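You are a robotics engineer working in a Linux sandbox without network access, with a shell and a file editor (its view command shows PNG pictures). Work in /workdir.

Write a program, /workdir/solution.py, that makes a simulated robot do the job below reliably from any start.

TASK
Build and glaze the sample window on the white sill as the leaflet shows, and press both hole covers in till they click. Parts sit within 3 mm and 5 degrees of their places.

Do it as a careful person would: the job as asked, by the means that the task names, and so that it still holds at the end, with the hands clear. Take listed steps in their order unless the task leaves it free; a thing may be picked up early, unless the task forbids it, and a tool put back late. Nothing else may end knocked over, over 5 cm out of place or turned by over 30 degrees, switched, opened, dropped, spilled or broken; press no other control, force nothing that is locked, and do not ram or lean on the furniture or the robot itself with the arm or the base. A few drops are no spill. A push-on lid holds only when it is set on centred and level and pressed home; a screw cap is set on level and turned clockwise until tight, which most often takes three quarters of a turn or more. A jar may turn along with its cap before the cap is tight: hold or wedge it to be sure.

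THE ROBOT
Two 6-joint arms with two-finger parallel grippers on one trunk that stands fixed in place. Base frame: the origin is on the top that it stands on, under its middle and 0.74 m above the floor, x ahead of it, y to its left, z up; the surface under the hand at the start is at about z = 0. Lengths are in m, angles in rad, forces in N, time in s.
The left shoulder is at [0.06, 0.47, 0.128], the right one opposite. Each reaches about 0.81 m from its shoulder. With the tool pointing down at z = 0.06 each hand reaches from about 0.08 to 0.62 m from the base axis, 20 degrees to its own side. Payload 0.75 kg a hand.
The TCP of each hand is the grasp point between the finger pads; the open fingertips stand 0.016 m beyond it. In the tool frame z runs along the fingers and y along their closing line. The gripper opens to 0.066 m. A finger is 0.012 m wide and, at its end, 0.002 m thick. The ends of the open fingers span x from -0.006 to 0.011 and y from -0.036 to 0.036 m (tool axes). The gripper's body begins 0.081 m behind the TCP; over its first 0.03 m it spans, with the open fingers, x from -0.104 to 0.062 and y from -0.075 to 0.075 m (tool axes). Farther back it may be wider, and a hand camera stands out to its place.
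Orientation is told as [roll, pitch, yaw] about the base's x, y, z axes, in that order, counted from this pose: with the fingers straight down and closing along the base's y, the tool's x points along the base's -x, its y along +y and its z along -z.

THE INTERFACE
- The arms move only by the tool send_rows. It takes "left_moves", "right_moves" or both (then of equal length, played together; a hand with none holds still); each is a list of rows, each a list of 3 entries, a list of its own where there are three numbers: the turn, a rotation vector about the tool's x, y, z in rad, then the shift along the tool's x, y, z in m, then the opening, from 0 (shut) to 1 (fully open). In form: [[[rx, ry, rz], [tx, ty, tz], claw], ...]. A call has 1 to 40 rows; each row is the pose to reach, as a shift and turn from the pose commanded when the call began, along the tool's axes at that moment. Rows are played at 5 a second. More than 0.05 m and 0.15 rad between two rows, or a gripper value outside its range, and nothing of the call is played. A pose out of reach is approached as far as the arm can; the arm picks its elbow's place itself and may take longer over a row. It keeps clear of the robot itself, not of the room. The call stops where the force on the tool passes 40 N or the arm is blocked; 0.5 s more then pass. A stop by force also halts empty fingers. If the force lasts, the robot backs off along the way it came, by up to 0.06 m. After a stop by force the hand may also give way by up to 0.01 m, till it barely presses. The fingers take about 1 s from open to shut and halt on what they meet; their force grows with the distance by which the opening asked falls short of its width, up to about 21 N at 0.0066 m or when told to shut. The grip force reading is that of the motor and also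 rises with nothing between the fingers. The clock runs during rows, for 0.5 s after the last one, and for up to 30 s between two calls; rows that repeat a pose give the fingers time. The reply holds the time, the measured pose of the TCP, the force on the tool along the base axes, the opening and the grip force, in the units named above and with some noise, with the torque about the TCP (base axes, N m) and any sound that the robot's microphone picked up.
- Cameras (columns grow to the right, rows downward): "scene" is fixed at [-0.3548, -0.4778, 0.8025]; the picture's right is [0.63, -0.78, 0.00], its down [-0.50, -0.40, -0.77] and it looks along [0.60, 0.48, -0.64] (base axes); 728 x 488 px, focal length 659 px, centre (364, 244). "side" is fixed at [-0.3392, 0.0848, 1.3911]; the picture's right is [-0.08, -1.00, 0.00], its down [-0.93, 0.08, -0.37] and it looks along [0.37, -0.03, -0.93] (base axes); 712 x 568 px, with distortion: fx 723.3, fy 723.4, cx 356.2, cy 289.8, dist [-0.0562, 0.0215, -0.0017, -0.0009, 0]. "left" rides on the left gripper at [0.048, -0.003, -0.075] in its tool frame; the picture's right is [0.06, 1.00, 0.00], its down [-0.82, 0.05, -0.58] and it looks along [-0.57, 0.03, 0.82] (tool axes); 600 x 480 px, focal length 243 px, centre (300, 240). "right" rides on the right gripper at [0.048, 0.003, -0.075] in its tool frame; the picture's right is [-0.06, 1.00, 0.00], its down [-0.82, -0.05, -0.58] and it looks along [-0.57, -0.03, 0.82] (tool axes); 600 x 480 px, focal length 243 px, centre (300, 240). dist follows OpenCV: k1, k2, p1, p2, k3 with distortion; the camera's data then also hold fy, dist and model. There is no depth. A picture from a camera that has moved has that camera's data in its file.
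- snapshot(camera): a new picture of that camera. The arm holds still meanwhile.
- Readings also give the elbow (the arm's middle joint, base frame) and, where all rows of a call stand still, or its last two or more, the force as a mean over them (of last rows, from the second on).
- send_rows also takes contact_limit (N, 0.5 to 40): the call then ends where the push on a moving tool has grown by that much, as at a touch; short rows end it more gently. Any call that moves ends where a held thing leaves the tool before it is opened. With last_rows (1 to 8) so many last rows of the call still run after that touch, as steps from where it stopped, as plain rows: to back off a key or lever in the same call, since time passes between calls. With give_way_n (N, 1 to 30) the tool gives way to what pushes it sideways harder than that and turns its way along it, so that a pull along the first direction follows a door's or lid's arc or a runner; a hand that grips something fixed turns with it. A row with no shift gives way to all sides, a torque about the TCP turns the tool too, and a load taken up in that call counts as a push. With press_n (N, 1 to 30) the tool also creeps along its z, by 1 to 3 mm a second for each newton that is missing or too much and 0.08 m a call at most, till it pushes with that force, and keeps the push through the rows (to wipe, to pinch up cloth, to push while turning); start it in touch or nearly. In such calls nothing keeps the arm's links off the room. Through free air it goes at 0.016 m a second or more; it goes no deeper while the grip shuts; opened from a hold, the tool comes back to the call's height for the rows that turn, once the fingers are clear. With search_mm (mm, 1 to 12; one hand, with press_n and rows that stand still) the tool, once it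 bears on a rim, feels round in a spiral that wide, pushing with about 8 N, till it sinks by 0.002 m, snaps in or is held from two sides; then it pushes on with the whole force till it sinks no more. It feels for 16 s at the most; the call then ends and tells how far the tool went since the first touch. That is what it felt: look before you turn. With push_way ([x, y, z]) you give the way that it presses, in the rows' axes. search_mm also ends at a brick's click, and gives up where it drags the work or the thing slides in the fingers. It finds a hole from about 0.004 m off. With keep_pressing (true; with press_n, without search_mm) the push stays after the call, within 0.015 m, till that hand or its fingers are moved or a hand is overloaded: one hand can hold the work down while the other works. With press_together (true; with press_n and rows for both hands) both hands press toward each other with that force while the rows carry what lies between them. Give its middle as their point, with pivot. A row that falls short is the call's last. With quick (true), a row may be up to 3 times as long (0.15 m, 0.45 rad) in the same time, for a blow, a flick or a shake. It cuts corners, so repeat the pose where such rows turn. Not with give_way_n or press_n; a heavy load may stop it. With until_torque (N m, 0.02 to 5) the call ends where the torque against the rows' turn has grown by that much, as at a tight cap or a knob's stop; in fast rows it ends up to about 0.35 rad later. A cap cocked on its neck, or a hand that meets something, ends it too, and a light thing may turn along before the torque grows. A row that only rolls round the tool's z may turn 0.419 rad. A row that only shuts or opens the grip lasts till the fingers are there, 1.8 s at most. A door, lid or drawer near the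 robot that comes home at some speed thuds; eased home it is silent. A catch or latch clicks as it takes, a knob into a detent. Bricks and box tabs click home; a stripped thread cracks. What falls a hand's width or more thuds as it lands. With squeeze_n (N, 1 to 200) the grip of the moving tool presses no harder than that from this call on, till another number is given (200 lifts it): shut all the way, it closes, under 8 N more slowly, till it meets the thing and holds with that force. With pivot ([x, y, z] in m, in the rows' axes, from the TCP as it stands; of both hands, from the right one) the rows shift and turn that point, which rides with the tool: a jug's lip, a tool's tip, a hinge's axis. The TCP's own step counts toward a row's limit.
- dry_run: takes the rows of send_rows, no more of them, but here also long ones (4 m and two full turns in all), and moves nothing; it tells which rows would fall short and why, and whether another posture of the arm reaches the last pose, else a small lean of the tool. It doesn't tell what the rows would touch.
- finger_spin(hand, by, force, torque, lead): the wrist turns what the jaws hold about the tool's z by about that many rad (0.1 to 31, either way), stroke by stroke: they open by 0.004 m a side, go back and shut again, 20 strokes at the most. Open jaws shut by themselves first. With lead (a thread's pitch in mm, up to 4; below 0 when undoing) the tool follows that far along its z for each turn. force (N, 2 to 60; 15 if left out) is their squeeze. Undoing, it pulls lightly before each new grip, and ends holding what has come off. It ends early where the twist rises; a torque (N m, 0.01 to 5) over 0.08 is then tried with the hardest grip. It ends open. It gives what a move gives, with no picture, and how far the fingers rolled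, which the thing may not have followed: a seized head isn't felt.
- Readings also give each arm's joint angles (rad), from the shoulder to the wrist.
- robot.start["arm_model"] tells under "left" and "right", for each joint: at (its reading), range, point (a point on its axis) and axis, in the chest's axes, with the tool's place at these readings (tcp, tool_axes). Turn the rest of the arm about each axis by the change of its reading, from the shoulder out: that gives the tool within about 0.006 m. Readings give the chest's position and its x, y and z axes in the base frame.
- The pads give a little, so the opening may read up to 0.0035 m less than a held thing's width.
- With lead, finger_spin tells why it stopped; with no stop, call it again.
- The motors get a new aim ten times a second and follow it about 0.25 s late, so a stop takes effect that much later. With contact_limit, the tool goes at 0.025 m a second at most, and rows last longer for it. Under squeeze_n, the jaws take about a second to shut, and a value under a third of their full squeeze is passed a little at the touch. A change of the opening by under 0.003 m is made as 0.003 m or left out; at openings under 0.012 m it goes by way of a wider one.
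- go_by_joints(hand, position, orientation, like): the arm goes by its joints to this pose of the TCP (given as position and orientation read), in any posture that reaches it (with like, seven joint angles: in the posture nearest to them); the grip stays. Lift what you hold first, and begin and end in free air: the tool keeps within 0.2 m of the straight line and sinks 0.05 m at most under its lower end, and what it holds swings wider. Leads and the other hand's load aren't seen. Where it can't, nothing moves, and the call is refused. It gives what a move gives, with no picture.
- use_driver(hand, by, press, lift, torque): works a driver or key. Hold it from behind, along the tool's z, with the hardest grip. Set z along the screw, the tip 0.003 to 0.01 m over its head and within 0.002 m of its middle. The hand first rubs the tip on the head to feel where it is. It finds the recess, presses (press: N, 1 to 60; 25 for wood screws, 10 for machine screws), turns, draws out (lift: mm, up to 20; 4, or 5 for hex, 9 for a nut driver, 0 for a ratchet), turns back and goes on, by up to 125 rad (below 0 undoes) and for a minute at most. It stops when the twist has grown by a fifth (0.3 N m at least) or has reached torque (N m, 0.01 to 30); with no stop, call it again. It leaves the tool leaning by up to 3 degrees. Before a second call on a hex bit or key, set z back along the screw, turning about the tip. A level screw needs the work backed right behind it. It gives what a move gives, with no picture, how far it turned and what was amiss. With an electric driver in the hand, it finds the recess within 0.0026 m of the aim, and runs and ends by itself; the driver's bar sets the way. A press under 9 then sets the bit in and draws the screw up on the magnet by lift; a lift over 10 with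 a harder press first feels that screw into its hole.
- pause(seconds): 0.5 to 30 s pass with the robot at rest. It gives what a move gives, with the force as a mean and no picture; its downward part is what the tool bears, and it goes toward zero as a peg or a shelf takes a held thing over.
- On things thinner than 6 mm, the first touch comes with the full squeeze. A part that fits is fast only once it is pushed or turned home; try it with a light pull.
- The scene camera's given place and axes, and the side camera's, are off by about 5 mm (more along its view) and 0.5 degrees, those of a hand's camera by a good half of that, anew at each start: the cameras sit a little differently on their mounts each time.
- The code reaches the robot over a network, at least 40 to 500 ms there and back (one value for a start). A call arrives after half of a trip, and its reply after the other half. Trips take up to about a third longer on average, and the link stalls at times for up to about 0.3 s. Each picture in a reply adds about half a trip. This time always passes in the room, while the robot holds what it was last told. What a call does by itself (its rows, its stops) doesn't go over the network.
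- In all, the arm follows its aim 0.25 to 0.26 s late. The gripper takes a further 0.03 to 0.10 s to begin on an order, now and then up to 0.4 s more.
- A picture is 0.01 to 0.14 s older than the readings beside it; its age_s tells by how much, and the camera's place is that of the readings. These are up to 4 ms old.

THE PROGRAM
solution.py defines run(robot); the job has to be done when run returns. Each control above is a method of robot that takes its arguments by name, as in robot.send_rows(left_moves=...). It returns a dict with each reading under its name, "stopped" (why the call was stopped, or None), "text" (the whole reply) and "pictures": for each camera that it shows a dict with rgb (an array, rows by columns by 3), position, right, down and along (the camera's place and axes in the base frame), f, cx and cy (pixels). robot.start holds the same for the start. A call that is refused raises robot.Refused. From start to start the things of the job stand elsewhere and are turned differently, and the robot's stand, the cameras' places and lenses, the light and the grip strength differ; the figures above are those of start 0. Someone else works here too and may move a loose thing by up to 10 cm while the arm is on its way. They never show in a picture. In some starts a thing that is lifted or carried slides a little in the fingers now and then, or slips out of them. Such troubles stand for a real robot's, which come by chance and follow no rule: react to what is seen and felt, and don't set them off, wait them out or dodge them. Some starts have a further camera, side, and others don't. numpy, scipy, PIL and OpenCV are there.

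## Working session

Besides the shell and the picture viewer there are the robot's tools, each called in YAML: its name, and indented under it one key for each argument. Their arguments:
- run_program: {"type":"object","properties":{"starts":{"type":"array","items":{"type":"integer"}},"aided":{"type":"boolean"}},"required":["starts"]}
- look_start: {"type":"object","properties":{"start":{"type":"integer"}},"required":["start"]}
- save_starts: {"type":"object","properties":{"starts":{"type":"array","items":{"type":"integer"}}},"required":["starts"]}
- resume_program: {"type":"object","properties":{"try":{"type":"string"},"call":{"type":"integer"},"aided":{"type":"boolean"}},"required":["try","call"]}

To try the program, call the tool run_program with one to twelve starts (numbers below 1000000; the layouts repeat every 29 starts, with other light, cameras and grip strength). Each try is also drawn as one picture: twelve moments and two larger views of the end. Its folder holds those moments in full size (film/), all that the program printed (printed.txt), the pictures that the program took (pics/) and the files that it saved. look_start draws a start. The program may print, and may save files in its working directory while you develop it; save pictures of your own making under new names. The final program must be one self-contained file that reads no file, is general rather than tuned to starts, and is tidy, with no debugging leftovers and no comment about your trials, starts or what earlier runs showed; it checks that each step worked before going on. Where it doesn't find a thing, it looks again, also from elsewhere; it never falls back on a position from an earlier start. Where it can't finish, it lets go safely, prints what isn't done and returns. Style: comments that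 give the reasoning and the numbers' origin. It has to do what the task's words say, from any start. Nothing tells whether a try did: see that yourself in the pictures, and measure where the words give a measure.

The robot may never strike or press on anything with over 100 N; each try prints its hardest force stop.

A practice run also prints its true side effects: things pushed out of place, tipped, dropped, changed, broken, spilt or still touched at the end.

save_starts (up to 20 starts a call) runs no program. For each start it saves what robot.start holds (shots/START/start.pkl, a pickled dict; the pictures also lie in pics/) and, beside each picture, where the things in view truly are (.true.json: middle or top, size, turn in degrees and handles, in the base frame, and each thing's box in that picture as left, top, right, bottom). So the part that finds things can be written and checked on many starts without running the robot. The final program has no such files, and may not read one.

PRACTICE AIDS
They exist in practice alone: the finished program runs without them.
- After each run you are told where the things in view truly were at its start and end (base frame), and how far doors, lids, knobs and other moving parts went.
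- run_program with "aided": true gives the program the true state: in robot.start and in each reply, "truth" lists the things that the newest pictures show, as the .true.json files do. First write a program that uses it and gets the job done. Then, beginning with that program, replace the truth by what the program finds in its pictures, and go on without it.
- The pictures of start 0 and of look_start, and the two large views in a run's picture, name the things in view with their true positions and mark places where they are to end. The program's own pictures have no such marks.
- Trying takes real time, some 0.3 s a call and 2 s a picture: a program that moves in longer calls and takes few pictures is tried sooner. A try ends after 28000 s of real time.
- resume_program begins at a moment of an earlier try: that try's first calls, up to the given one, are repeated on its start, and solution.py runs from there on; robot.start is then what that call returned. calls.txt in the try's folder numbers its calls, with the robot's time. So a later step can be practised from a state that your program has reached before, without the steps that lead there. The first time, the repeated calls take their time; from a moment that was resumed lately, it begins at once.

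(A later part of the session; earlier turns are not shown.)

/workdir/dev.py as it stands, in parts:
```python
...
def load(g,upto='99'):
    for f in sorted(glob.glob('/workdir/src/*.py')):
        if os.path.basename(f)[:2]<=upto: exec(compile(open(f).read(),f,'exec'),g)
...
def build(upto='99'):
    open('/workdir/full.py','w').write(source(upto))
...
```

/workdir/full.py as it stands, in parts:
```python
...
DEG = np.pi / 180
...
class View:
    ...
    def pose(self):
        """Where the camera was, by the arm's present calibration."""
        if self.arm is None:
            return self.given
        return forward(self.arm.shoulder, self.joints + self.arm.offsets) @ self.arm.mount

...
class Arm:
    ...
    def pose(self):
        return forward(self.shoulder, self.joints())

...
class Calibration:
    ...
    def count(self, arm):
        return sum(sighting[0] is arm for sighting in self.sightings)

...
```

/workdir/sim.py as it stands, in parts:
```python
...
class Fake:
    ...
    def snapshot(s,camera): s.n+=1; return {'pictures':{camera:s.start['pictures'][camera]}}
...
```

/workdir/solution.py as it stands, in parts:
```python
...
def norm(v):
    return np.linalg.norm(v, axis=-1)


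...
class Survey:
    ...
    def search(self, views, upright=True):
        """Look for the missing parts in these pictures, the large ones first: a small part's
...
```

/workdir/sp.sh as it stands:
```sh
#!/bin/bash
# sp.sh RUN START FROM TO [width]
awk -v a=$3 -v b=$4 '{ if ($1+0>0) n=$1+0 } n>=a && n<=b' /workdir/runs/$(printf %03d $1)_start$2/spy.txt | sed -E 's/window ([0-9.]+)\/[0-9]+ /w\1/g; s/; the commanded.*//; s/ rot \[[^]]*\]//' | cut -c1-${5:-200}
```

```bash
cd /workdir && cat > cf.py <<'E'
import sys,glob,re,pickle,numpy as np
for run in sys.argv[1:]:
  for d in sorted(glob.glob('/workdir/runs/%s_start*'%run)):
    L=[];f=open(d+'/log.pkl','rb')
    while True:
        try:
            n,k,r=pickle.load(f); r.pop('pictures',None); L.append((n,k,r))
        except EOFError: break
    out=[]
    for i,(n,k,r) in enumerate(L):
        if n=='send_rows' and (re.search('snap|click',str(r.get('heard'))) or r.get('stopped')):
            side='left' if 'left_moves' in k else 'right'
            F=[np.linalg.norm(L[j][2].get(side+'_contact_force',[0])) for j in (i-2,i-1,i)]
            out.append('%d %s %s %s'%(i,side[0],'/'.join('%.0f'%x for x in F),r.get('stopped') or ''))
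    print(d.split('/')[-1],' | '.join(out))
E
python cf.py 040 041 042; sed -n 1165,1230p solution.py
```

```text
040_start101 477 l 11/15/17  | 524 r 18/21/25 
040_start102 526 l 14/17/21  | 558 r 13/13/16 
040_start103 518 l 17/18/22  | 552 r 19/21/24 
040_start104 574 l 11/19/23  | 608 r 12/20/21 
040_start105 526 l 15/21/24  | 561 r 20/23/22 
040_start106 502 l 17/21/24  | 535 r 16/14/14 
040_start107 471 l 18/21/22  | 537 r 10/16/12 
040_start108 591 l 14/13/18  | 646 r 18/20/22 
040_start109 505 l 17/14/20  | 551 r 8/16/17 
040_start36 506 l 20/20/20  | 539 r 16/18/20 
040_start38 573 l 16/18/24  | 607 r 15/22/24 
040_start43 475 l 4/15/14  | 523 r 17/17/22 
041_start110 537 l 16/17/21  | 594 r 16/20/20 
041_start111 537 l 21/21/30  | 570 r 14/16/20 
041_start112 730 l 14/15/17  | 763 r 16/20/20 
041_start113 525 l 10/11/12  | 573 r 16/17/14 
041_start114 582 l 15/20/23  | 631 r 20/23/24 
041_start115 617 l 11/19/22  | 676 r 14/13/15 
041_start116 511 l 21/21/27  | 548 r 16/20/24 
041_start117 479 l 14/14/20  | 513 r 17/20/23 
041_start118 462 l 11/16/18  | 510 r 14/16/20 
041_start119 66 r 4/9/1 stopped in row 14 (right hand): the held thing left the tool; the commanded pose is now the measured one | 535 l 17/19/26  | 568 r 16/17/19 
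041_start120 633 l 12/19/22  | 666 r 15/17/19 
041_start121 526 l 19/22/24  | 559 r 14/19/19 
042_start115 492 l 14/22/25  | 549 r 15/17/18 
042_start122 530 l 18/19/22  | 619 r 20/22/21 
042_start123 500 l 22/26/29  | 534 r 18/19/21 
042_start124 498 l 19/20/23  | 531 r 15/14/19 
042_start125 594 l 18/20/26  | 629 r 20/24/24 
042_start126 446 l 13/19/19  | 492 r 12/14/18 
042_start127 540 l 16/18/22  | 631 r 22/26/27 
042_start128 631 l 18/15/21  | 665 r 19/22/29 
042_start129 509 l 6/16/17  | 558 r 16/17/21 
042_start130 461 l 17/21/24  | 503 r 13/15/18 
042_start131 612 l 18/22/26  | 647 r 17/21/27 
042_start132 519 l 13/17/19  | 554 r 21/21/24 
        vias, room = best_of(self.routes(arm, arm.joints(), goal, points), worth, 2)
        return vias if room > 4 * MM else None

    def travel(self, arm, goal, route=None):
        """Take the hand to these joint angles."""
        route = route or self.route(arm, goal)
        if route is None:
            raise Trouble(f'no free way for the {arm.side} hand')
        stopped = arm.follow(route[1:])
        if stopped and re.search('force|blocked', stopped):
            # The way it came is the only one known to be free.
            path = densely(route, 0.03)
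            at = norm(path - arm.joints()).argmin()
            arm.follow(path[max(at - 8, 0):at + 1][::-1])
        if stopped and (stopped != 'out of reach' or np.abs(arm.joints() - goal).max() > 0.05):
            raise Trouble(stopped)

    def park(self, arm):
        """Out of the other arm's way, high over its own side of the table."""
        side = np.sign(arm.shoulder[1])
        goal = arm.solve(shift(0.34, side * 0.45, 0.29) @ TOOL_DOWN)
        if np.abs(arm.joints() - goal)[:3].max() > 0.1:
            self.travel(arm, goal)

    def viewpoints(self, arm, target, distance, attitudes, cost, blockers, points):
        """Joint angles from which the camera sees target, with the tool in one of the
        attitudes, the cheapest first. points are what the arm has to keep off."""
        tools = attitudes.copy()
        tools[:, :3, 3] = target - tools[:, :3, :3] @ (arm.mount[:3, 3] + distance * SIGHT)
        joints = arm.solve(tools)
        cost = (cost + 2 * np.maximum(0.7 - joints[:, 2], 0) + 2 * np.maximum(-0.4 - joints[:, 1], 0)
                + 0.05 * np.abs(joints - arm.joints()).sum(1))
        for i in sorted(np.flatnonzero(in_range(joints)), key=lambda k: cost[k]):
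            eye = apply(tools[i], arm.mount[:3, 3])
            if (not blocked(target[None], eye, blockers)[0]
                    and self.clearance(arm, joints[i:i + 1], points)[0] > 0.022):
                yield joints[i]

    def go_to_any(self, arm, goals):
        """Tells whether the hand got to one of the first few of these joint angles."""
        for q in itertools.islice(goals, 4):
            route = self.route(arm, q)
            if route:
                try:
                    self.travel(arm, q, route)
                    return True
                except Trouble as trouble:
                    print(f'The {arm.side} hand did not get to its viewpoint: {trouble}')
                    return False
        return False

    def look_at(self, arm, target, distance, floor=0.0, yaw=None, pitch=0.0, but=()):
        """A picture of target from above, or None if the hand can't get there. The hand leans
        away from its shoulder, or toward it, as far as it must to reach."""
        target = np.asarray(target, float)
        out = (target - arm.shoulder)[:2] / norm((target - arm.shoulder)[:2])
        yaws, leans = grid(np.arange(-180, 180, 15) * DEG, np.arange(-30, 61, 10) * DEG)
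        attitudes = (from_twist(np.outer(leans, [0, 0, 0, out[1], -out[0], 0]))
                     @ turn(2, yaws) @ turn(1, pitch) @ TOOL_DOWN)
        cost = 1.5 * np.abs(leans) + (0 if yaw is None else np.abs((yaws - yaw + np.pi) % (2 * np.pi) - np.pi))
        points = np.vstack([self.obstacles(), self.arm_points(self.other(arm))])
        goals = self.viewpoints(arm, target, distance, attitudes, cost, self.blockers(*but), points)
        high = (q for q in goals if self.lowest(arm, forward(arm.shoulder, q)) > floor)
        return arm.look() if self.go_to_any(arm, high) else None

    def watch(self, worker, target, part, tools):
```

```bash
cd /workdir && cat > solution.py <<'E'
def run(robot):
    s = robot.start
    for k in s:
        if k not in ('pictures', 'arm_model', 'text', 'truth'):
            print(k, s[k])
    robot.snapshot(camera='left')
    robot.snapshot(camera='scene')
E
```

```text
(no output)
```

resume_program:
  try: "runs/044_start2066"
  call: 531

```text
start 2066: the program ran to its end; ended at 793 s after 2 calls; force stops 1, the hardest at 40 N; side effects: none; picture: runs/045_start2066/film.png
truly, at the start (base frame, m): frame spigot middle [0.164, -0.352, 0.023], turned -97.0 degrees; white window stile middle [0.292, -0.279, 0.052], turned -111.0 degrees; frame spigot middle [0.403, -0.043, 0.023], turned -128.0 degrees; white window mullion middle [0.445, -0.109, 0.052], turned 164.0 degrees; frame spigot middle [0.254, -0.118, 0.023], turned 49.0 degrees; white window stile middle [0.521, -0.227, 0.052], turned 105.0 degrees; blue setting block middle [0.216, 0.388, 0.009], turned -1.0 degrees; blue setting block middle [0.316, 0.447, 0.009], turned -55.0 degrees; blue setting block middle [0.246, 0.147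, 0.009], turned 115.0 degrees; blue setting block middle [0.213, 0.293, 0.009], turned 168.0 degrees; green tinted pane middle [0.371, 0.365, 0.055], turned -90.0 degrees; blue tinted pane middle [0.431, 0.365, 0.055], turned -90.0 degrees; white head rail middle [0.159, -0.016, 0.019], turned -96.0 degrees; black hole cover middle [0.245, -0.171, 0.008], turned 44.0 degrees; black hole cover middle [0.435, -0.448, 0.008], turned -100.0 degrees; leaflet middle [0.617, 0.033, 0.133], turned -88.0 degrees
truly, at the end (base frame, m): frame spigot middle [0.341, -0.158, 0.043], turned 90.0 degrees; white window stile middle [0.342, -0.154, 0.092], turned 90.0 degrees; frame spigot middle [0.341, 0.198, 0.043], turned -90.0 degrees; white window mullion middle [0.342, 0.02, 0.092], turned -90.0 degrees; frame spigot middle [0.341, 0.02, 0.043], turned 90.0 degrees; white window stile middle [0.342, 0.194, 0.092], turned -90.0 degrees; blue setting block middle [0.341, 0.072, 0.044], turned 90.0 degrees; blue setting block middle [0.342, 0.145, 0.044], turned -90.0 degrees; blue setting block middle [0.341, -0.106, 0.044], turned -90.0 degrees; blue setting block middle [0.341, -0.032, 0.044], turned -90.0 degrees; green tinted pane middle [0.342, 0.11, 0.092], turned -90.0 degrees; blue tinted pane middle [0.342, -0.068, 0.092], turned -90.0 degrees; white head rail middle [0.343, 0.02, 0.148], turned 90.0 degrees; black hole cover middle [0.344, 0.198, 0.167], turned 166.0 degrees; black hole cover middle [0.435, -0.448, 0.008], turned -100.0 degrees; leaflet middle [0.617, 0.033, 0.133], turned -88.0 degrees
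stopped stopped in row 6 (left hand): the force on the tool passed its limit at 40 N (the readings are from after the stop); the commanded pose is now the measured one
time 793.0
left_position [0.3374, 0.1862, 0.1928]
left_orientation [-0.117, -0.511, 1.105]
left_contact_force [-0.6, 0.1, 0.2]
left_wrist_torque [-0.14, -0.06, -0.06]
left_finger_gap 0.0003
left_gripper_force 1.1
left_joint angles [1.037, 0.211, 0.0, 1.503, -0.492, 1.609, 2.136]
left_elbow [0.1221, 0.366, 0.4092]
right_position [0.3449, -0.4552, 0.2883]
right_orientation [-0.003, -0.03, 0.019]
right_contact_force [3.6, 0.3, 3.0]
right_wrist_torque [-0.01, 0.3, 0.02]
right_finger_gap 0.0485
right_gripper_force 0.2
right_joint angles [0.054, -0.248, 0.0, 1.635, -0.005, 1.724, 0.033]
right_elbow [0.0442, -0.4713, 0.433]
left joints allow a turn about the tool's z of [5.061, -0.873]
chest position [-0.0001, 0.0, 0.1282]
chest axes [[1.0, 0.0, 0.0], [0.0, 1.0, 0.0], [0.0, 0.0, 1.0]]
heard snap
stops so far 1, the hardest at 40 N
stopped in row 6 (left hand) the force on the tool passed its limit at 40 N (the readings are from after the stop); the commanded pose is now the measured one
```

```bash
cd /workdir && cp old/solution_043.py solution.py && cmp solution.py full.py
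```

```text
(no output)
```

```bash
cd /workdir && cat > cf2.py <<'E'
import sys,glob,re,pickle,numpy as np
from scipy.spatial.transform import Rotation as R
rows=[]
for run in sys.argv[1:]:
  for d in sorted(glob.glob('/workdir/runs/%s_start*'%run)):
    if not glob.glob(d+'/log.pkl'): continue
    L=[];f=open(d+'/log.pkl','rb')
    while True:
        try:
            n,k,r=pickle.load(f); r.pop('pictures',None); L.append((n,k,r))
        except EOFError: break
    for i,(n,k,r) in enumerate(L):
        if n=='send_rows' and re.search('snap|click',str(r.get('heard'))):
            side='left' if 'left_moves' in k else 'right'
            j=i
            while L[j][0]=='send_rows': j-=1
            tilt=np.degrees(np.arccos(R.from_euler('xyz',r[side+'_orientation']).as_matrix()[2,2]))
            F=np.array(r[side+'_contact_force'])
            p=np.array(r[side+'_position']); p0=np.array(L[min(j+3,i)][2][side+'_position'])
            sh=np.array([0.06,0.47 if side=='left' else -0.47])
            rows.append((tilt,i-j-2,F[2],np.linalg.norm(F[:2]),np.linalg.norm((p-p0)[:2])*1e3,np.linalg.norm(p[:2]-sh),r[side+'_finger_gap']*1e3,d.split('/')[-1],side))
for r in sorted(rows): print('tilt %2.0f steps %2d Fz %3.0f Fxy %3.0f drift %4.1f reach %.2f gap %.0f %s %s'%r)
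E
python cf2.py 040 041 042
```

```text
tilt  0 steps  4 Fz  24 Fxy   2 drift  1.2 reach 0.32 gap 0 040_start106 left
tilt  1 steps  4 Fz  19 Fxy   1 drift  0.3 reach 0.42 gap 0 041_start119 right
tilt  1 steps  5 Fz  21 Fxy   1 drift  1.4 reach 0.42 gap 0 040_start104 right
tilt  1 steps  5 Fz  17 Fxy   8 drift  0.6 reach 0.42 gap 0 042_start126 left
tilt  1 steps  4 Fz  24 Fxy   2 drift  1.3 reach 0.32 gap 0 040_start105 left
tilt  1 steps  4 Fz  21 Fxy   2 drift  0.2 reach 0.39 gap 0 041_start110 left
tilt  1 steps  4 Fz  22 Fxy   2 drift  1.0 reach 0.32 gap 0 041_start115 left
tilt  1 steps  4 Fz  22 Fxy   2 drift  0.4 reach 0.36 gap 0 040_start103 left
tilt  1 steps  3 Fz  19 Fxy   1 drift  0.4 reach 0.36 gap 0 042_start132 left
tilt  1 steps  6 Fz  24 Fxy   2 drift  0.9 reach 0.43 gap 0 041_start121 left
tilt  1 steps  5 Fz  24 Fxy   2 drift  1.0 reach 0.39 gap 0 042_start130 left
tilt  2 steps  4 Fz  20 Fxy   3 drift  0.3 reach 0.39 gap 0 041_start112 right
tilt  2 steps  5 Fz  29 Fxy   0 drift  1.8 reach 0.35 gap 0 042_start128 right
tilt  2 steps  4 Fz  19 Fxy   4 drift  0.0 reach 0.43 gap 0 041_start111 right
tilt  2 steps  4 Fz  19 Fxy   1 drift  0.3 reach 0.41 gap 0 041_start120 right
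tilt  2 steps  5 Fz  30 Fxy   1 drift  0.9 reach 0.32 gap 0 041_start111 left
tilt  2 steps  4 Fz  25 Fxy   1 drift  2.1 reach 0.32 gap 0 042_start115 left
tilt  2 steps  3 Fz  12 Fxy   0 drift  0.2 reach 0.42 gap 0 040_start107 right
tilt  2 steps  4 Fz  20 Fxy   0 drift  0.5 reach 0.40 gap 0 040_start109 left
tilt  2 steps  6 Fz  24 Fxy   1 drift  0.1 reach 0.42 gap 0 041_start116 right
tilt  2 steps  3 Fz  18 Fxy   1 drift  0.2 reach 0.42 gap 0 042_start130 right
tilt  2 steps  6 Fz  21 Fxy   5 drift  0.2 reach 0.43 gap 0 040_start105 right
tilt  2 steps  4 Fz  20 Fxy   1 drift  1.1 reach 0.43 gap 0 040_start36 right
tilt  2 steps  6 Fz  24 Fxy   3 drift  0.5 reach 0.41 gap 0 041_start114 right
tilt  2 steps  4 Fz  19 Fxy   1 drift  0.6 reach 0.42 gap 0 042_start124 right
tilt  2 steps  5 Fz  22 Fxy   2 drift  0.7 reach 0.39 gap 0 040_start107 left
tilt  2 steps  4 Fz  14 Fxy   3 drift  0.2 reach 0.43 gap 0 040_start106 right
tilt  3 steps  5 Fz  22 Fxy   1 drift  0.5 reach 0.42 gap 0 040_start43 right
tilt  3 steps  2 Fz  12 Fxy   3 drift  0.4 reach 0.40 gap 0 041_start113 left
tilt  3 steps  4 Fz  22 Fxy   1 drift  1.4 reach 0.32 gap 0 040_start104 left
tilt  3 steps  3 Fz  17 Fxy   2 drift  0.4 reach 0.39 gap 0 040_start101 left
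tilt  3 steps  4 Fz  19 Fxy   3 drift  0.7 reach 0.39 gap 0 041_start121 right
tilt  3 steps  3 Fz  17 Fxy   2 drift  0.7 reach 0.39 gap 0 042_start129 left
tilt  3 steps  4 Fz  21 Fxy   2 drift  1.2 reach 0.39 gap 0 040_start102 left
tilt  3 steps  4 Fz  25 Fxy   3 drift  0.7 reach 0.33 gap 0 041_start119 left
tilt  3 steps  5 Fz  25 Fxy   1 drift  1.2 reach 0.42 gap 0 040_start101 right
tilt  3 steps  5 Fz  27 Fxy   2 drift  2.0 reach 0.32 gap 0 041_start116 left
tilt  4 steps  3 Fz  17 Fxy   4 drift  0.4 reach 0.39 gap 0 040_start108 left
tilt  4 steps  3 Fz  20 Fxy   1 drift  0.4 reach 0.35 gap 0 041_start118 right
tilt  4 steps  5 Fz  26 Fxy   1 drift  1.2 reach 0.39 gap 0 042_start131 left
tilt  4 steps  5 Fz  23 Fxy   2 drift  0.6 reach 0.39 gap 0 042_start124 left
tilt  4 steps  5 Fz  20 Fxy   2 drift  0.5 reach 0.47 gap 0 042_start128 left
tilt  4 steps  6 Fz  24 Fxy   6 drift  0.5 reach 0.44 gap 0 042_start125 right
tilt  4 steps  5 Fz  21 Fxy   1 drift  1.2 reach 0.42 gap 0 042_start123 right
tilt  4 steps  6 Fz  27 Fxy   1 drift  1.3 reach 0.43 gap 0 042_start131 right
tilt  4 steps  5 Fz  24 Fxy   2 drift  0.7 reach 0.46 gap 0 040_start103 right
tilt  5 steps  6 Fz  24 Fxy   3 drift  0.1 reach 0.46 gap 0 042_start132 right
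tilt  5 steps  3 Fz  16 Fxy   0 drift  0.5 reach 0.42 gap 0 040_start102 right
tilt  5 steps  3 Fz  19 Fxy   6 drift  0.4 reach 0.43 gap 0 041_start110 right
tilt  5 steps  5 Fz  24 Fxy   1 drift  0.1 reach 0.43 gap 0 040_start38 right
tilt  5 steps  3 Fz  17 Fxy   3 drift  1.2 reach 0.42 gap 0 041_start112 left
tilt  5 steps  5 Fz  22 Fxy   1 drift  0.6 reach 0.42 gap 0 041_start117 right
tilt  6 steps  5 Fz  21 Fxy   2 drift  0.7 reach 0.43 gap 0 042_start122 right
tilt  7 steps  4 Fz  14 Fxy   1 drift  1.0 reach 0.42 gap 0 041_start113 right
tilt  8 steps  3 Fz  20 Fxy   7 drift  0.5 reach 0.42 gap 0 042_start129 right
tilt  8 steps  4 Fz  23 Fxy   4 drift  0.6 reach 0.29 gap 0 041_start114 left
tilt  8 steps  5 Fz  22 Fxy   4 drift  0.5 reach 0.42 gap 0 040_start108 right
tilt  9 steps  3 Fz  18 Fxy   1 drift  0.3 reach 0.39 gap 0 042_start126 right
tilt  9 steps  2 Fz  17 Fxy   4 drift  0.4 reach 0.35 gap 0 040_start109 right
tilt 13 steps  5 Fz  27 Fxy   2 drift  0.6 reach 0.36 gap 0 042_start127 right
tilt 17 steps  4 Fz  20 Fxy   1 drift  1.6 reach 0.39 gap 0 041_start117 left
tilt 18 steps  3 Fz  18 Fxy   1 drift  0.4 reach 0.40 gap 0 041_start118 left
tilt 18 steps  4 Fz  18 Fxy   3 drift  0.5 reach 0.43 gap 0 042_start115 right
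tilt 19 steps  3 Fz  14 Fxy   4 drift  0.5 reach 0.43 gap 0 041_start115 right
tilt 20 steps  3 Fz  24 Fxy   4 drift  1.0 reach 0.32 gap 0 040_start38 left
tilt 20 steps  4 Fz  22 Fxy   4 drift  2.2 reach 0.39 gap 0 042_start122 left
tilt 21 steps  4 Fz  25 Fxy   3 drift  0.5 reach 0.33 gap 0 042_start125 left
tilt 22 steps  5 Fz  22 Fxy   1 drift  2.4 reach 0.46 gap 0 042_start127 left
tilt 24 steps  2 Fz  14 Fxy   2 drift  0.4 reach 0.39 gap 0 040_start43 left
tilt 28 steps  6 Fz  29 Fxy   3 drift  3.5 reach 0.40 gap 0 042_start123 left
tilt 28 steps  5 Fz  20 Fxy   3 drift  1.5 reach 0.40 gap 0 040_start36 left
tilt 31 steps  3 Fz  22 Fxy   4 drift  0.5 reach 0.39 gap 0 041_start120 left
```

```bash
cd /workdir && grep -n -A22 "check_seated" spy.py | head -60; grep -h -i "pane" runs/041_start114/spy.txt | cut -c1-220 | tail -40
```

```text
53:    for name in('see_loose','check_seated'):
54-        @wrap(Hands,name)
55-        def _(old,s,*a,name=name,**k):
56-            G.pop('fits',0)
57-            try: return old(s,*a,**k)
58-            finally: flush(name[-6:])
59-    @wrap(Hands,'see_held')
60-    def _(old,s,arm,near=None,*a,**k):
61-        G.pop('fits',0); x=''; before=arm.holding.in_hand
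62-        try:
63-            r=old(s,arm,near,*a,**k); x='slid %s'%f1((to_twist(shift(*-PAD)@arm.holding.in_hand@inverse(before)@shift(*PAD))*S)[[0,2,4]])
64-            if near is not None and G.get('seat') is not None: x+=' AT '+f1(offset(r@arm.pose()@arm.holding.in_hand,G['seat'])*S)+true_at(arm.holding)
65-            return r
66-        finally: flush('held',x)
67-    @wrap(Hands,'was_mistaken')
68-    def _(old,s,view,thing):
69-        G['quiet']+=1; was=thing.pose
70-        try: r=old(s,view,thing)
71-        finally: G['quiet']-=1
72-        if r: P(N(),'MISTAKEN',thing.shape.name,'' if thing.pose is None else f1(offset(thing.pose,was)*S))
73-        return r
74-    @wrap(Hands,'seat')
75-    def _(old,s,arm,seat,place): G['seat']=seat; return old(s,arm,seat,place)
392 PLAN green pane left from [272. 415.  55.] tilt -0/-0 w 6 pad [0.0 0.0 62.0] cost 0.0 direct (0s, t=515)
429 PLAN blue pane left from [332. 413.  56.] tilt -15/-15 w 6 pad [0.0 0.0 62.0] cost 0.2 direct (0s, t=566)
467 TROUBLE the blue pane does not sit right
467 PLAN blue pane right from [241. -20.  96.] tilt -0/-0 w 6 pad [0.0 0.0 62.0] cost 0.0 direct (0s, t=622)
```

```bash
cd /workdir && sed -n 1,52p spy.py | cut -c1-260; ./sp.sh 41 114 440 470 260; for d in runs/04[012]_start*; do awk '/PLAN (green|blue) pane/{p=$3} /PLAN head/{p=""} p!="" && /seated/{print p, $0}' $d/spy.txt | sed -E 's/window ([0-9.]+)\/[0-9]+ /w\1/g' | sed "s/^/$(basename $d | cut -c10-) /" | cut -c1-170; done | grep blue
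```

```text
# development prints and overlays, patched in from outside
import dev, full, numpy as np, cv2, time, sys
from full import *
S=np.array([1e3]*3+[1/DEG]*3); G={'pics':True,'quiet':0}
def f1(v): return '['+' '.join('%.1f'%x for x in v)+']'
def P(*a): print(*a,file=G['f'],flush=True)
def wrap(cls,name):
    old=getattr(cls,name)
    def deco(f): setattr(cls,name,lambda *a,**k:f(old,*a,**k))
    return deco
def install(robot,job):
    G['robot']=robot; G['job']=job; G['f']=open('spy.txt','w'); G['t0']=time.time()
    N=lambda:G['robot'].n
    @wrap(Arm,'glide')
    def _(old,s,goal,*a,**k):
        point=s.holding.in_hand[:3,3] if s.holding else PAD; z=apply(s.pose(),point)[2]; r=old(s,goal,*a,**k)
        P('  %d %s dz %.1f miss %s rot %s Fz %.0f %s %s'%(N(),s.side[0],(apply(goal,point)[2]-z)*1e3,f1((apply(s.pose(),point)-apply(goal,point))*1e3),f1(to_twist(s.pose()@inverse(goal))[3:]/DEG),s.reading('contact_force')[2],sound(s),r or '')); return r
    @wrap(Arm,'stir')
    def _(old,s,goal,*a,**k):
        point=s.holding.in_hand[:3,3]; r=old(s,goal,*a,**k)
        P('  %d %s stir miss %s Fz %.0f %s %s'%(N(),s.side[0],f1((apply(s.pose(),point)-apply(goal,point))*1e3),s.reading('contact_force')[2],sound(s),r or '')); return r
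    @wrap(Insertion,'draw_back')
    def _(old,s): P(N(),'RETRY',s.place.name,f1(s.miss()*S)); return old(s)
    @wrap(Room,'intrusion')
    def _(old,s,*a):
        r=old(s,*a)
        if r>0 and G['job'].room.arms[0].holding!=G['job'].room.arms[1].holding: P(N(),'INTRUSION %.1f'%(r*1e3))
        return r
    @wrap(Arm,'follow')
    def _(old,s,path,*a,**k):
        r=old(s,path,*a,**k); P('  %d %s to %s %s %s'%(N(),s.side[0],(s.pose()[:3,3]*1e3).round(),sound(s),r or '')); return r
    @wrap(Arm,'grip')
    def _(old,s,*a,**k):
        p=apply(s.pose(),PAD); r=old(s,*a,**k); P('  %d grip %.1f -> %.1f moved %s %s'%(N(),s.opening*1e3,s.gap*1e3,f1((apply(s.pose(),PAD)-p)*1e3),sound(s))); return r
    @wrap(Arm,'look')
    def _(old,s):
        v=old(s); v.n=N(); return v
    @wrap(full,'fit_edges')
    def _(old,shape,pose,sights,frame,*a,**k):
        r=old(shape,pose,sights,frame,*a,**k)
        if not G['quiet']:
            d=G.setdefault('fits',{}); key=shape.name+(str(sights[0][0].n) if shape.name=='window' else '')
            if key not in d or r.merit>d[key][0].merit: d[key]=(r,shape,pose,sights,frame,a[2] if len(a)>2 else ())
        return r
    def flush(tag,extra=''):
        ims={}; out=[]
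        for r,shape,pose,sights,frame,bl in G.pop('fits',{}).values():
            out.append('%s %.2f/%.0f %s'%(shape.name[:6],r.support,r.found,f1((to_twist(inverse(frame)@r.pose@inverse(pose)@frame)*S)[:3 if shape.name=='window' else 6])))
            for v,c in sights:
                if hasattr(v,'n') and G['pics']: ims[v.n]=dev.draw(vars(full),v,c,shape,r.pose,ims.get(v.n),sc=2,blockers=bl,col=(0,255,255) if shape.name=='window' else (255,0,255))
        for n,im in ims.items(): cv2.imwrite('o%03d.jpg'%n,im,[1,80])
        P('  %d %s'%(N(),tag),' '.join(out),extra)
  440 l to [244. -18. 245.]  
  442 r to [119. -75. 204.]  
  444 held w0.90[-0.7 -0.4 -1.0] w0.68[1.4 -0.3 -0.2] blue p 0.89/370 [0.4 -0.3 0.7 0.3 0.6 -0.1] slid [0.5 0.6 0.6] AT [4.5 4.1 131.6 1.3 -0.4 1.0] TRUE [  4   3 128] t1
  445 l dz -17.3 miss [-0.4 -0.6 -1.3] Fz 2  
  447 held w0.91[-1.7 -0.5 -1.4] w0.68[1.3 -0.3 -0.1] blue p 0.85/365 [0.0 -0.4 0.0 0.5 -0.1 -0.1] slid [0.0 0.0 -0.1] AT [0.2 -0.6 113.4 -0.2 0.1 -0.1] TRUE [ -1  -1 110] t0
  448 l dz 0.8 miss [0.8 0.3 0.3] Fz 2  
  449 l dz -13.3 miss [0.9 1.4 -0.5] Fz 3  
  450 l dz 0.5 miss [-0.6 0.1 0.5] Fz 1  
  451 l dz -13.3 miss [0.5 1.6 0.7] Fz -8  
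  453 held w0.91[-1.0 -0.3 -1.1] w0.69[-0.0 0.2 1.0] blue p 0.70/316 [-0.7 0.0 0.2 -0.2 0.3 -0.1] slid [-0.6 0.3 0.3] AT [1.1 2.5 88.4 0.2 -0.9 -0.2] TRUE [ 0  3 85] t1
  454 l dz -72.4 miss [0.0 0.7 1.6] Fz 3  
  456 held w0.83[-0.8 0.8 -0.1] w0.68[1.0 0.1 0.4] blue p 0.64/199 [1.5 -0.1 -7.7 0.4 -0.1 -0.0] slid [2.0 1.8 -0.1] AT [-0.9 1.4 14.3 0.0 0.5 -0.0] TRUE [ 0  1 15] t1
  457 l dz -16.3 miss [0.6 0.4 2.2] Fz 5  
  459 held w0.78[-0.1 0.3 -0.2] w0.71[0.9 0.2 0.0] blue p 0.65/168 [-0.1 -0.3 -1.3 0.1 1.3 0.0] slid [-0.4 -1.3 1.3] AT [0.5 1.7 1.6 0.9 -0.5 -0.1] TRUE [1 0 0] t0
  460 l dz -6.6 miss [0.9 -1.0 6.3] Fz 9  
  462 held w0.76[-0.0 0.3 -0.2] w0.70[1.0 0.2 -0.1] blue p 0.65/207 [0.0 -0.2 -2.2 0.2 0.5 0.1] slid [-0.6 -2.1 0.5] AT [0.9 -0.5 3.5 -0.2 -0.3 0.2] TRUE [ 1 -1  0] t0
  464 grip 18.5 -> 18.6 moved [1.1 0.3 0.1] 
  465 l dz 42.9 miss [-0.0 0.7 3.6] Fz -6  
  467 seated w0.69[0.2 0.6 0.0] w0.61[0.7 0.2 0.1] blue p 0.65/166 [-0.3 -0.0 -0.3 0.0 0.2 0.2] 
467 TROUBLE the blue pane does not sit right
467 PLAN blue pane right from [241. -20.  96.] tilt -0/-0 w 6 pad [0.0 0.0 62.0] cost 0.0 direct (0s, t=622)
  468 l to [341. 448. 290.]  
  469 r to [243. -14. 169.]  
  470 _loose blue p 0.71/144 [0.7 0.5 -0.1 0.0 0.2 -0.0] 
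101 blue   414 seated w0.71[-0.2 0.7 -0.1] w0.73[-0.6 -0.5 0.8] blue p 0.76/112 [-0.3 0.0 -0.3 0.1 0.0 -0.1] 
102 blue   445 seated w0.67[-0.2 1.2 0.9] w0.78[-1.0 -0.2 0.4] blue p 0.83/159 [-0.2 -0.0 -0.3 -0.0 0.3 -0.0] 
103 blue   438 seated w0.70[-0.7 0.9 -0.0] w0.79[-1.4 -0.2 0.8] blue p 0.77/171 [-0.1 0.0 0.1 -0.3 -0.1 -0.2] 
104 blue   511 seated w0.72[0.5 0.3 0.4] w0.54[-0.0 0.8 0.3] blue p 0.67/186 [0.2 -0.0 0.1 0.1 0.0 0.1] 
105 blue   444 seated w0.71[0.7 0.9 0.3] w0.78[-1.2 -0.5 -0.5] blue p 0.77/205 [-0.5 0.0 0.1 0.1 0.1 -0.3] 
106 blue   420 seated w0.73[0.4 0.7 0.0] w0.73[1.0 0.2 -0.3] blue p 0.77/192 [0.1 -0.0 0.0 0.1 -0.4 0.2] 
107 blue   378 seated w0.71[1.3 0.9 0.5] w0.75[0.5 -1.5 -0.7] blue p 0.71/146 [0.2 0.0 0.1 0.1 0.4 -0.2] 
108 blue   511 seated w0.68[0.5 0.4 0.8] w0.80[0.2 -1.9 -0.6] blue p 0.71/134 [-0.4 -0.0 0.5 -0.2 -0.2 -0.2] 
109 blue   425 seated w0.70[-0.1 -0.4 -0.2] w0.72[-0.1 -1.1 0.3] blue p 0.71/121 [0.3 0.0 0.2 0.3 -0.2 0.4] 
36 blue   444 seated w0.67[-0.0 -0.4 0.8] w0.75[1.1 -1.9 -1.3] blue p 0.75/146 [-0.2 0.0 0.1 -0.1 -0.4 -0.2] 
38 blue   513 seated w0.71[1.4 1.2 0.4] w0.74[-0.8 -1.3 -0.2] blue p 0.80/191 [0.6 -0.0 0.1 0.2 -0.1 0.1] 
43 blue   416 seated w0.69[-0.1 1.4 0.4] w0.79[-0.1 -0.3 -0.1] blue p 0.78/151 [1.3 -0.0 -0.0 0.0 -0.3 -0.0] 
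110 blue   450 seated w0.56[1.2 0.8 1.0] w0.77[0.7 0.2 -0.4] blue p 0.80/155 [0.7 -0.0 1.2 -0.3 -0.3 0.0] 
111 blue   475 seated w0.69[-0.7 0.2 -0.9] w0.68[-0.0 0.3 1.3] blue p 0.65/173 [-1.0 0.0 2.4 -0.1 0.8 -0.3] 
112 blue   635 seated w0.69[-1.1 1.9 0.5] w0.78[-1.6 0.1 0.4] blue p 0.72/119 [0.2 -0.0 -0.2 -0.1 -0.1 -0.1] 
113 blue   372 seated w0.68[0.3 -0.5 -0.0] w0.79[0.9 -1.0 -0.7] blue p 0.74/119 [-0.6 -0.0 0.4 0.0 -0.3 -0.1] 
114 blue   467 seated w0.69[0.2 0.6 0.0] w0.61[0.7 0.2 0.1] blue p 0.65/166 [-0.3 -0.0 -0.3 0.0 0.2 0.2] 
114 blue   501 seated w0.63[0.4 -0.3 0.8] w0.68[0.2 1.2 -0.4] blue p 0.81/193 [0.3 -0.0 0.2 -0.1 -0.0 -0.1] 
115 blue   536 seated w0.69[0.7 -0.1 0.3] w0.65[0.5 1.6 -1.0] blue p 0.77/180 [-0.1 0.0 0.4 0.2 0.0 0.2] 
116 blue   423 seated w0.72[-0.4 0.1 -0.5] w0.69[-1.5 -1.1 0.4] blue p 0.72/177 [0.5 0.0 -0.3 -0.0 -0.0 0.0] 
117 blue   417 seated w0.61[-0.1 -0.3 -0.1] w0.62[0.5 -0.4 0.5] blue p 0.76/133 [0.4 -0.0 0.2 0.1 -0.3 -0.2] 
118 blue   402 seated w0.70[-1.4 -0.1 -0.0] w0.73[-0.8 -1.8 0.2] blue p 0.71/108 [0.3 0.0 -0.3 0.1 0.1 0.1] 
119 blue   454 seated w0.69[0.1 0.6 0.9] w0.74[-0.9 -0.3 0.3] blue p 0.69/179 [-0.0 -0.0 -0.0 0.1 0.3 0.2] 
120 blue   563 seated w0.68[-0.0 0.3 -0.2] w0.75[-0.5 -0.9 0.4] blue p 0.70/118 [0.5 -0.0 0.0 0.1 -0.2 -0.1] 
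121 blue   443 seated w0.76[0.6 -0.0 0.5] w0.72[0.0 0.1 -0.5] blue p 0.69/195 [-0.9 0.0 0.6 0.5 0.2 -0.0] 
115 blue   410 seated w0.69[0.8 0.0 0.7] w0.67[1.7 1.0 0.7] blue p 0.72/185 [1.3 -0.0 -0.3 -0.1 -0.3 -0.3] 
122 blue   467 seated w0.65[1.1 1.0 0.8] w0.77[-0.7 0.8 2.3] blue p 0.71/123 [1.0 -0.0 0.1 0.2 -0.5 0.1] 
123 blue   437 seated w0.70[1.8 1.0 0.2] w0.75[-0.0 -1.6 0.3] blue p 0.78/145 [0.2 -0.0 0.0 0.1 -0.1 -0.2] 
124 blue   406 seated w0.63[-0.2 0.4 0.7] w0.69[-0.3 -0.4 0.2] blue p 0.80/156 [-0.0 -0.0 -0.3 0.1 0.0 -0.1] 
125 blue   532 seated w0.62[0.6 0.8 0.8] w0.52[0.1 -0.4 -0.6] blue p 0.68/168 [0.4 0.0 -0.1 0.3 0.2 0.2] 
126 blue   384 seated w0.56[-1.6 -0.3 -0.3] w0.73[-1.7 0.6 1.4] blue p 0.75/118 [1.0 -0.0 -0.5 -0.1 -0.2 0.2] 
127 blue   457 seated w0.72[1.0 0.2 0.1] w0.73[0.3 0.5 -0.5] blue p 0.82/193 [0.8 -0.0 0.3 -0.1 -0.3 0.1] 
128 blue   565 seated w0.67[1.3 0.3 1.2] w0.75[0.7 0.7 -2.4] blue p 0.73/187 [0.9 0.0 0.5 0.0 -0.3 0.1] 
129 blue   429 seated w0.72[0.7 0.8 0.6] w0.69[-0.6 0.2 2.2] blue p 0.73/179 [0.5 -0.0 -0.0 0.1 -0.8 -0.3] 
130 blue   396 seated w0.55[0.7 -0.2 0.2] w0.62[-0.2 -1.1 -0.4] blue p 0.79/166 [0.4 -0.0 0.1 0.1 -0.3 0.0] 
131 blue   531 seated w0.71[0.1 1.0 0.5] w0.81[-1.0 -0.4 0.3] blue p 0.80/126 [0.2 0.0 -0.0 0.0 -0.1 -0.1] 
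132 blue   440 seated w0.73[-0.0 0.5 -0.2] w0.58[-0.0 -0.5 0.9] blue p 0.71/175 [0.2 0.0 -0.6 0.0 0.5 0.2] 
```

```bash
cd /workdir && f=$(grep -l "def press" src/*.py) && python - "$f" <<'E'
import sys
p=sys.argv[1]; s=open(p).read()
a='''        that it is aimed too deep, but a slanting hand with less than half of that."""'''
b='''        that it is aimed too deep. A slanting hand presses with less and drags the rail aside, so
        it is first brought as near upright as its reach allows."""'''
assert s.count(a)==1; s=s.replace(a,b)
a='arm.pose()[2, 2] > -np.cos(30 * DEG)'
assert s.count(a)==1; s=s.replace(a,'arm.pose()[2, 2] > -np.cos(15 * DEG)')
open(p,'w').write(s)
E
python -c "import dev; dev.build()" && cp full.py solution.py && diff old/solution_043.py solution.py; python -c "import solution" && cp solution.py old/solution_046.py
```

```text
2372c2372,2373
<         that it is aimed too deep, but a slanting hand with less than half of that."""
---
>         that it is aimed too deep. A slanting hand presses with less and drags the rail aside, so
>         it is first brought as near upright as its reach allows."""
2377c2378
<             if attempt or arm.pose()[2, 2] > -np.cos(30 * DEG):
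---
>             if attempt or arm.pose()[2, 2] > -np.cos(15 * DEG):
```

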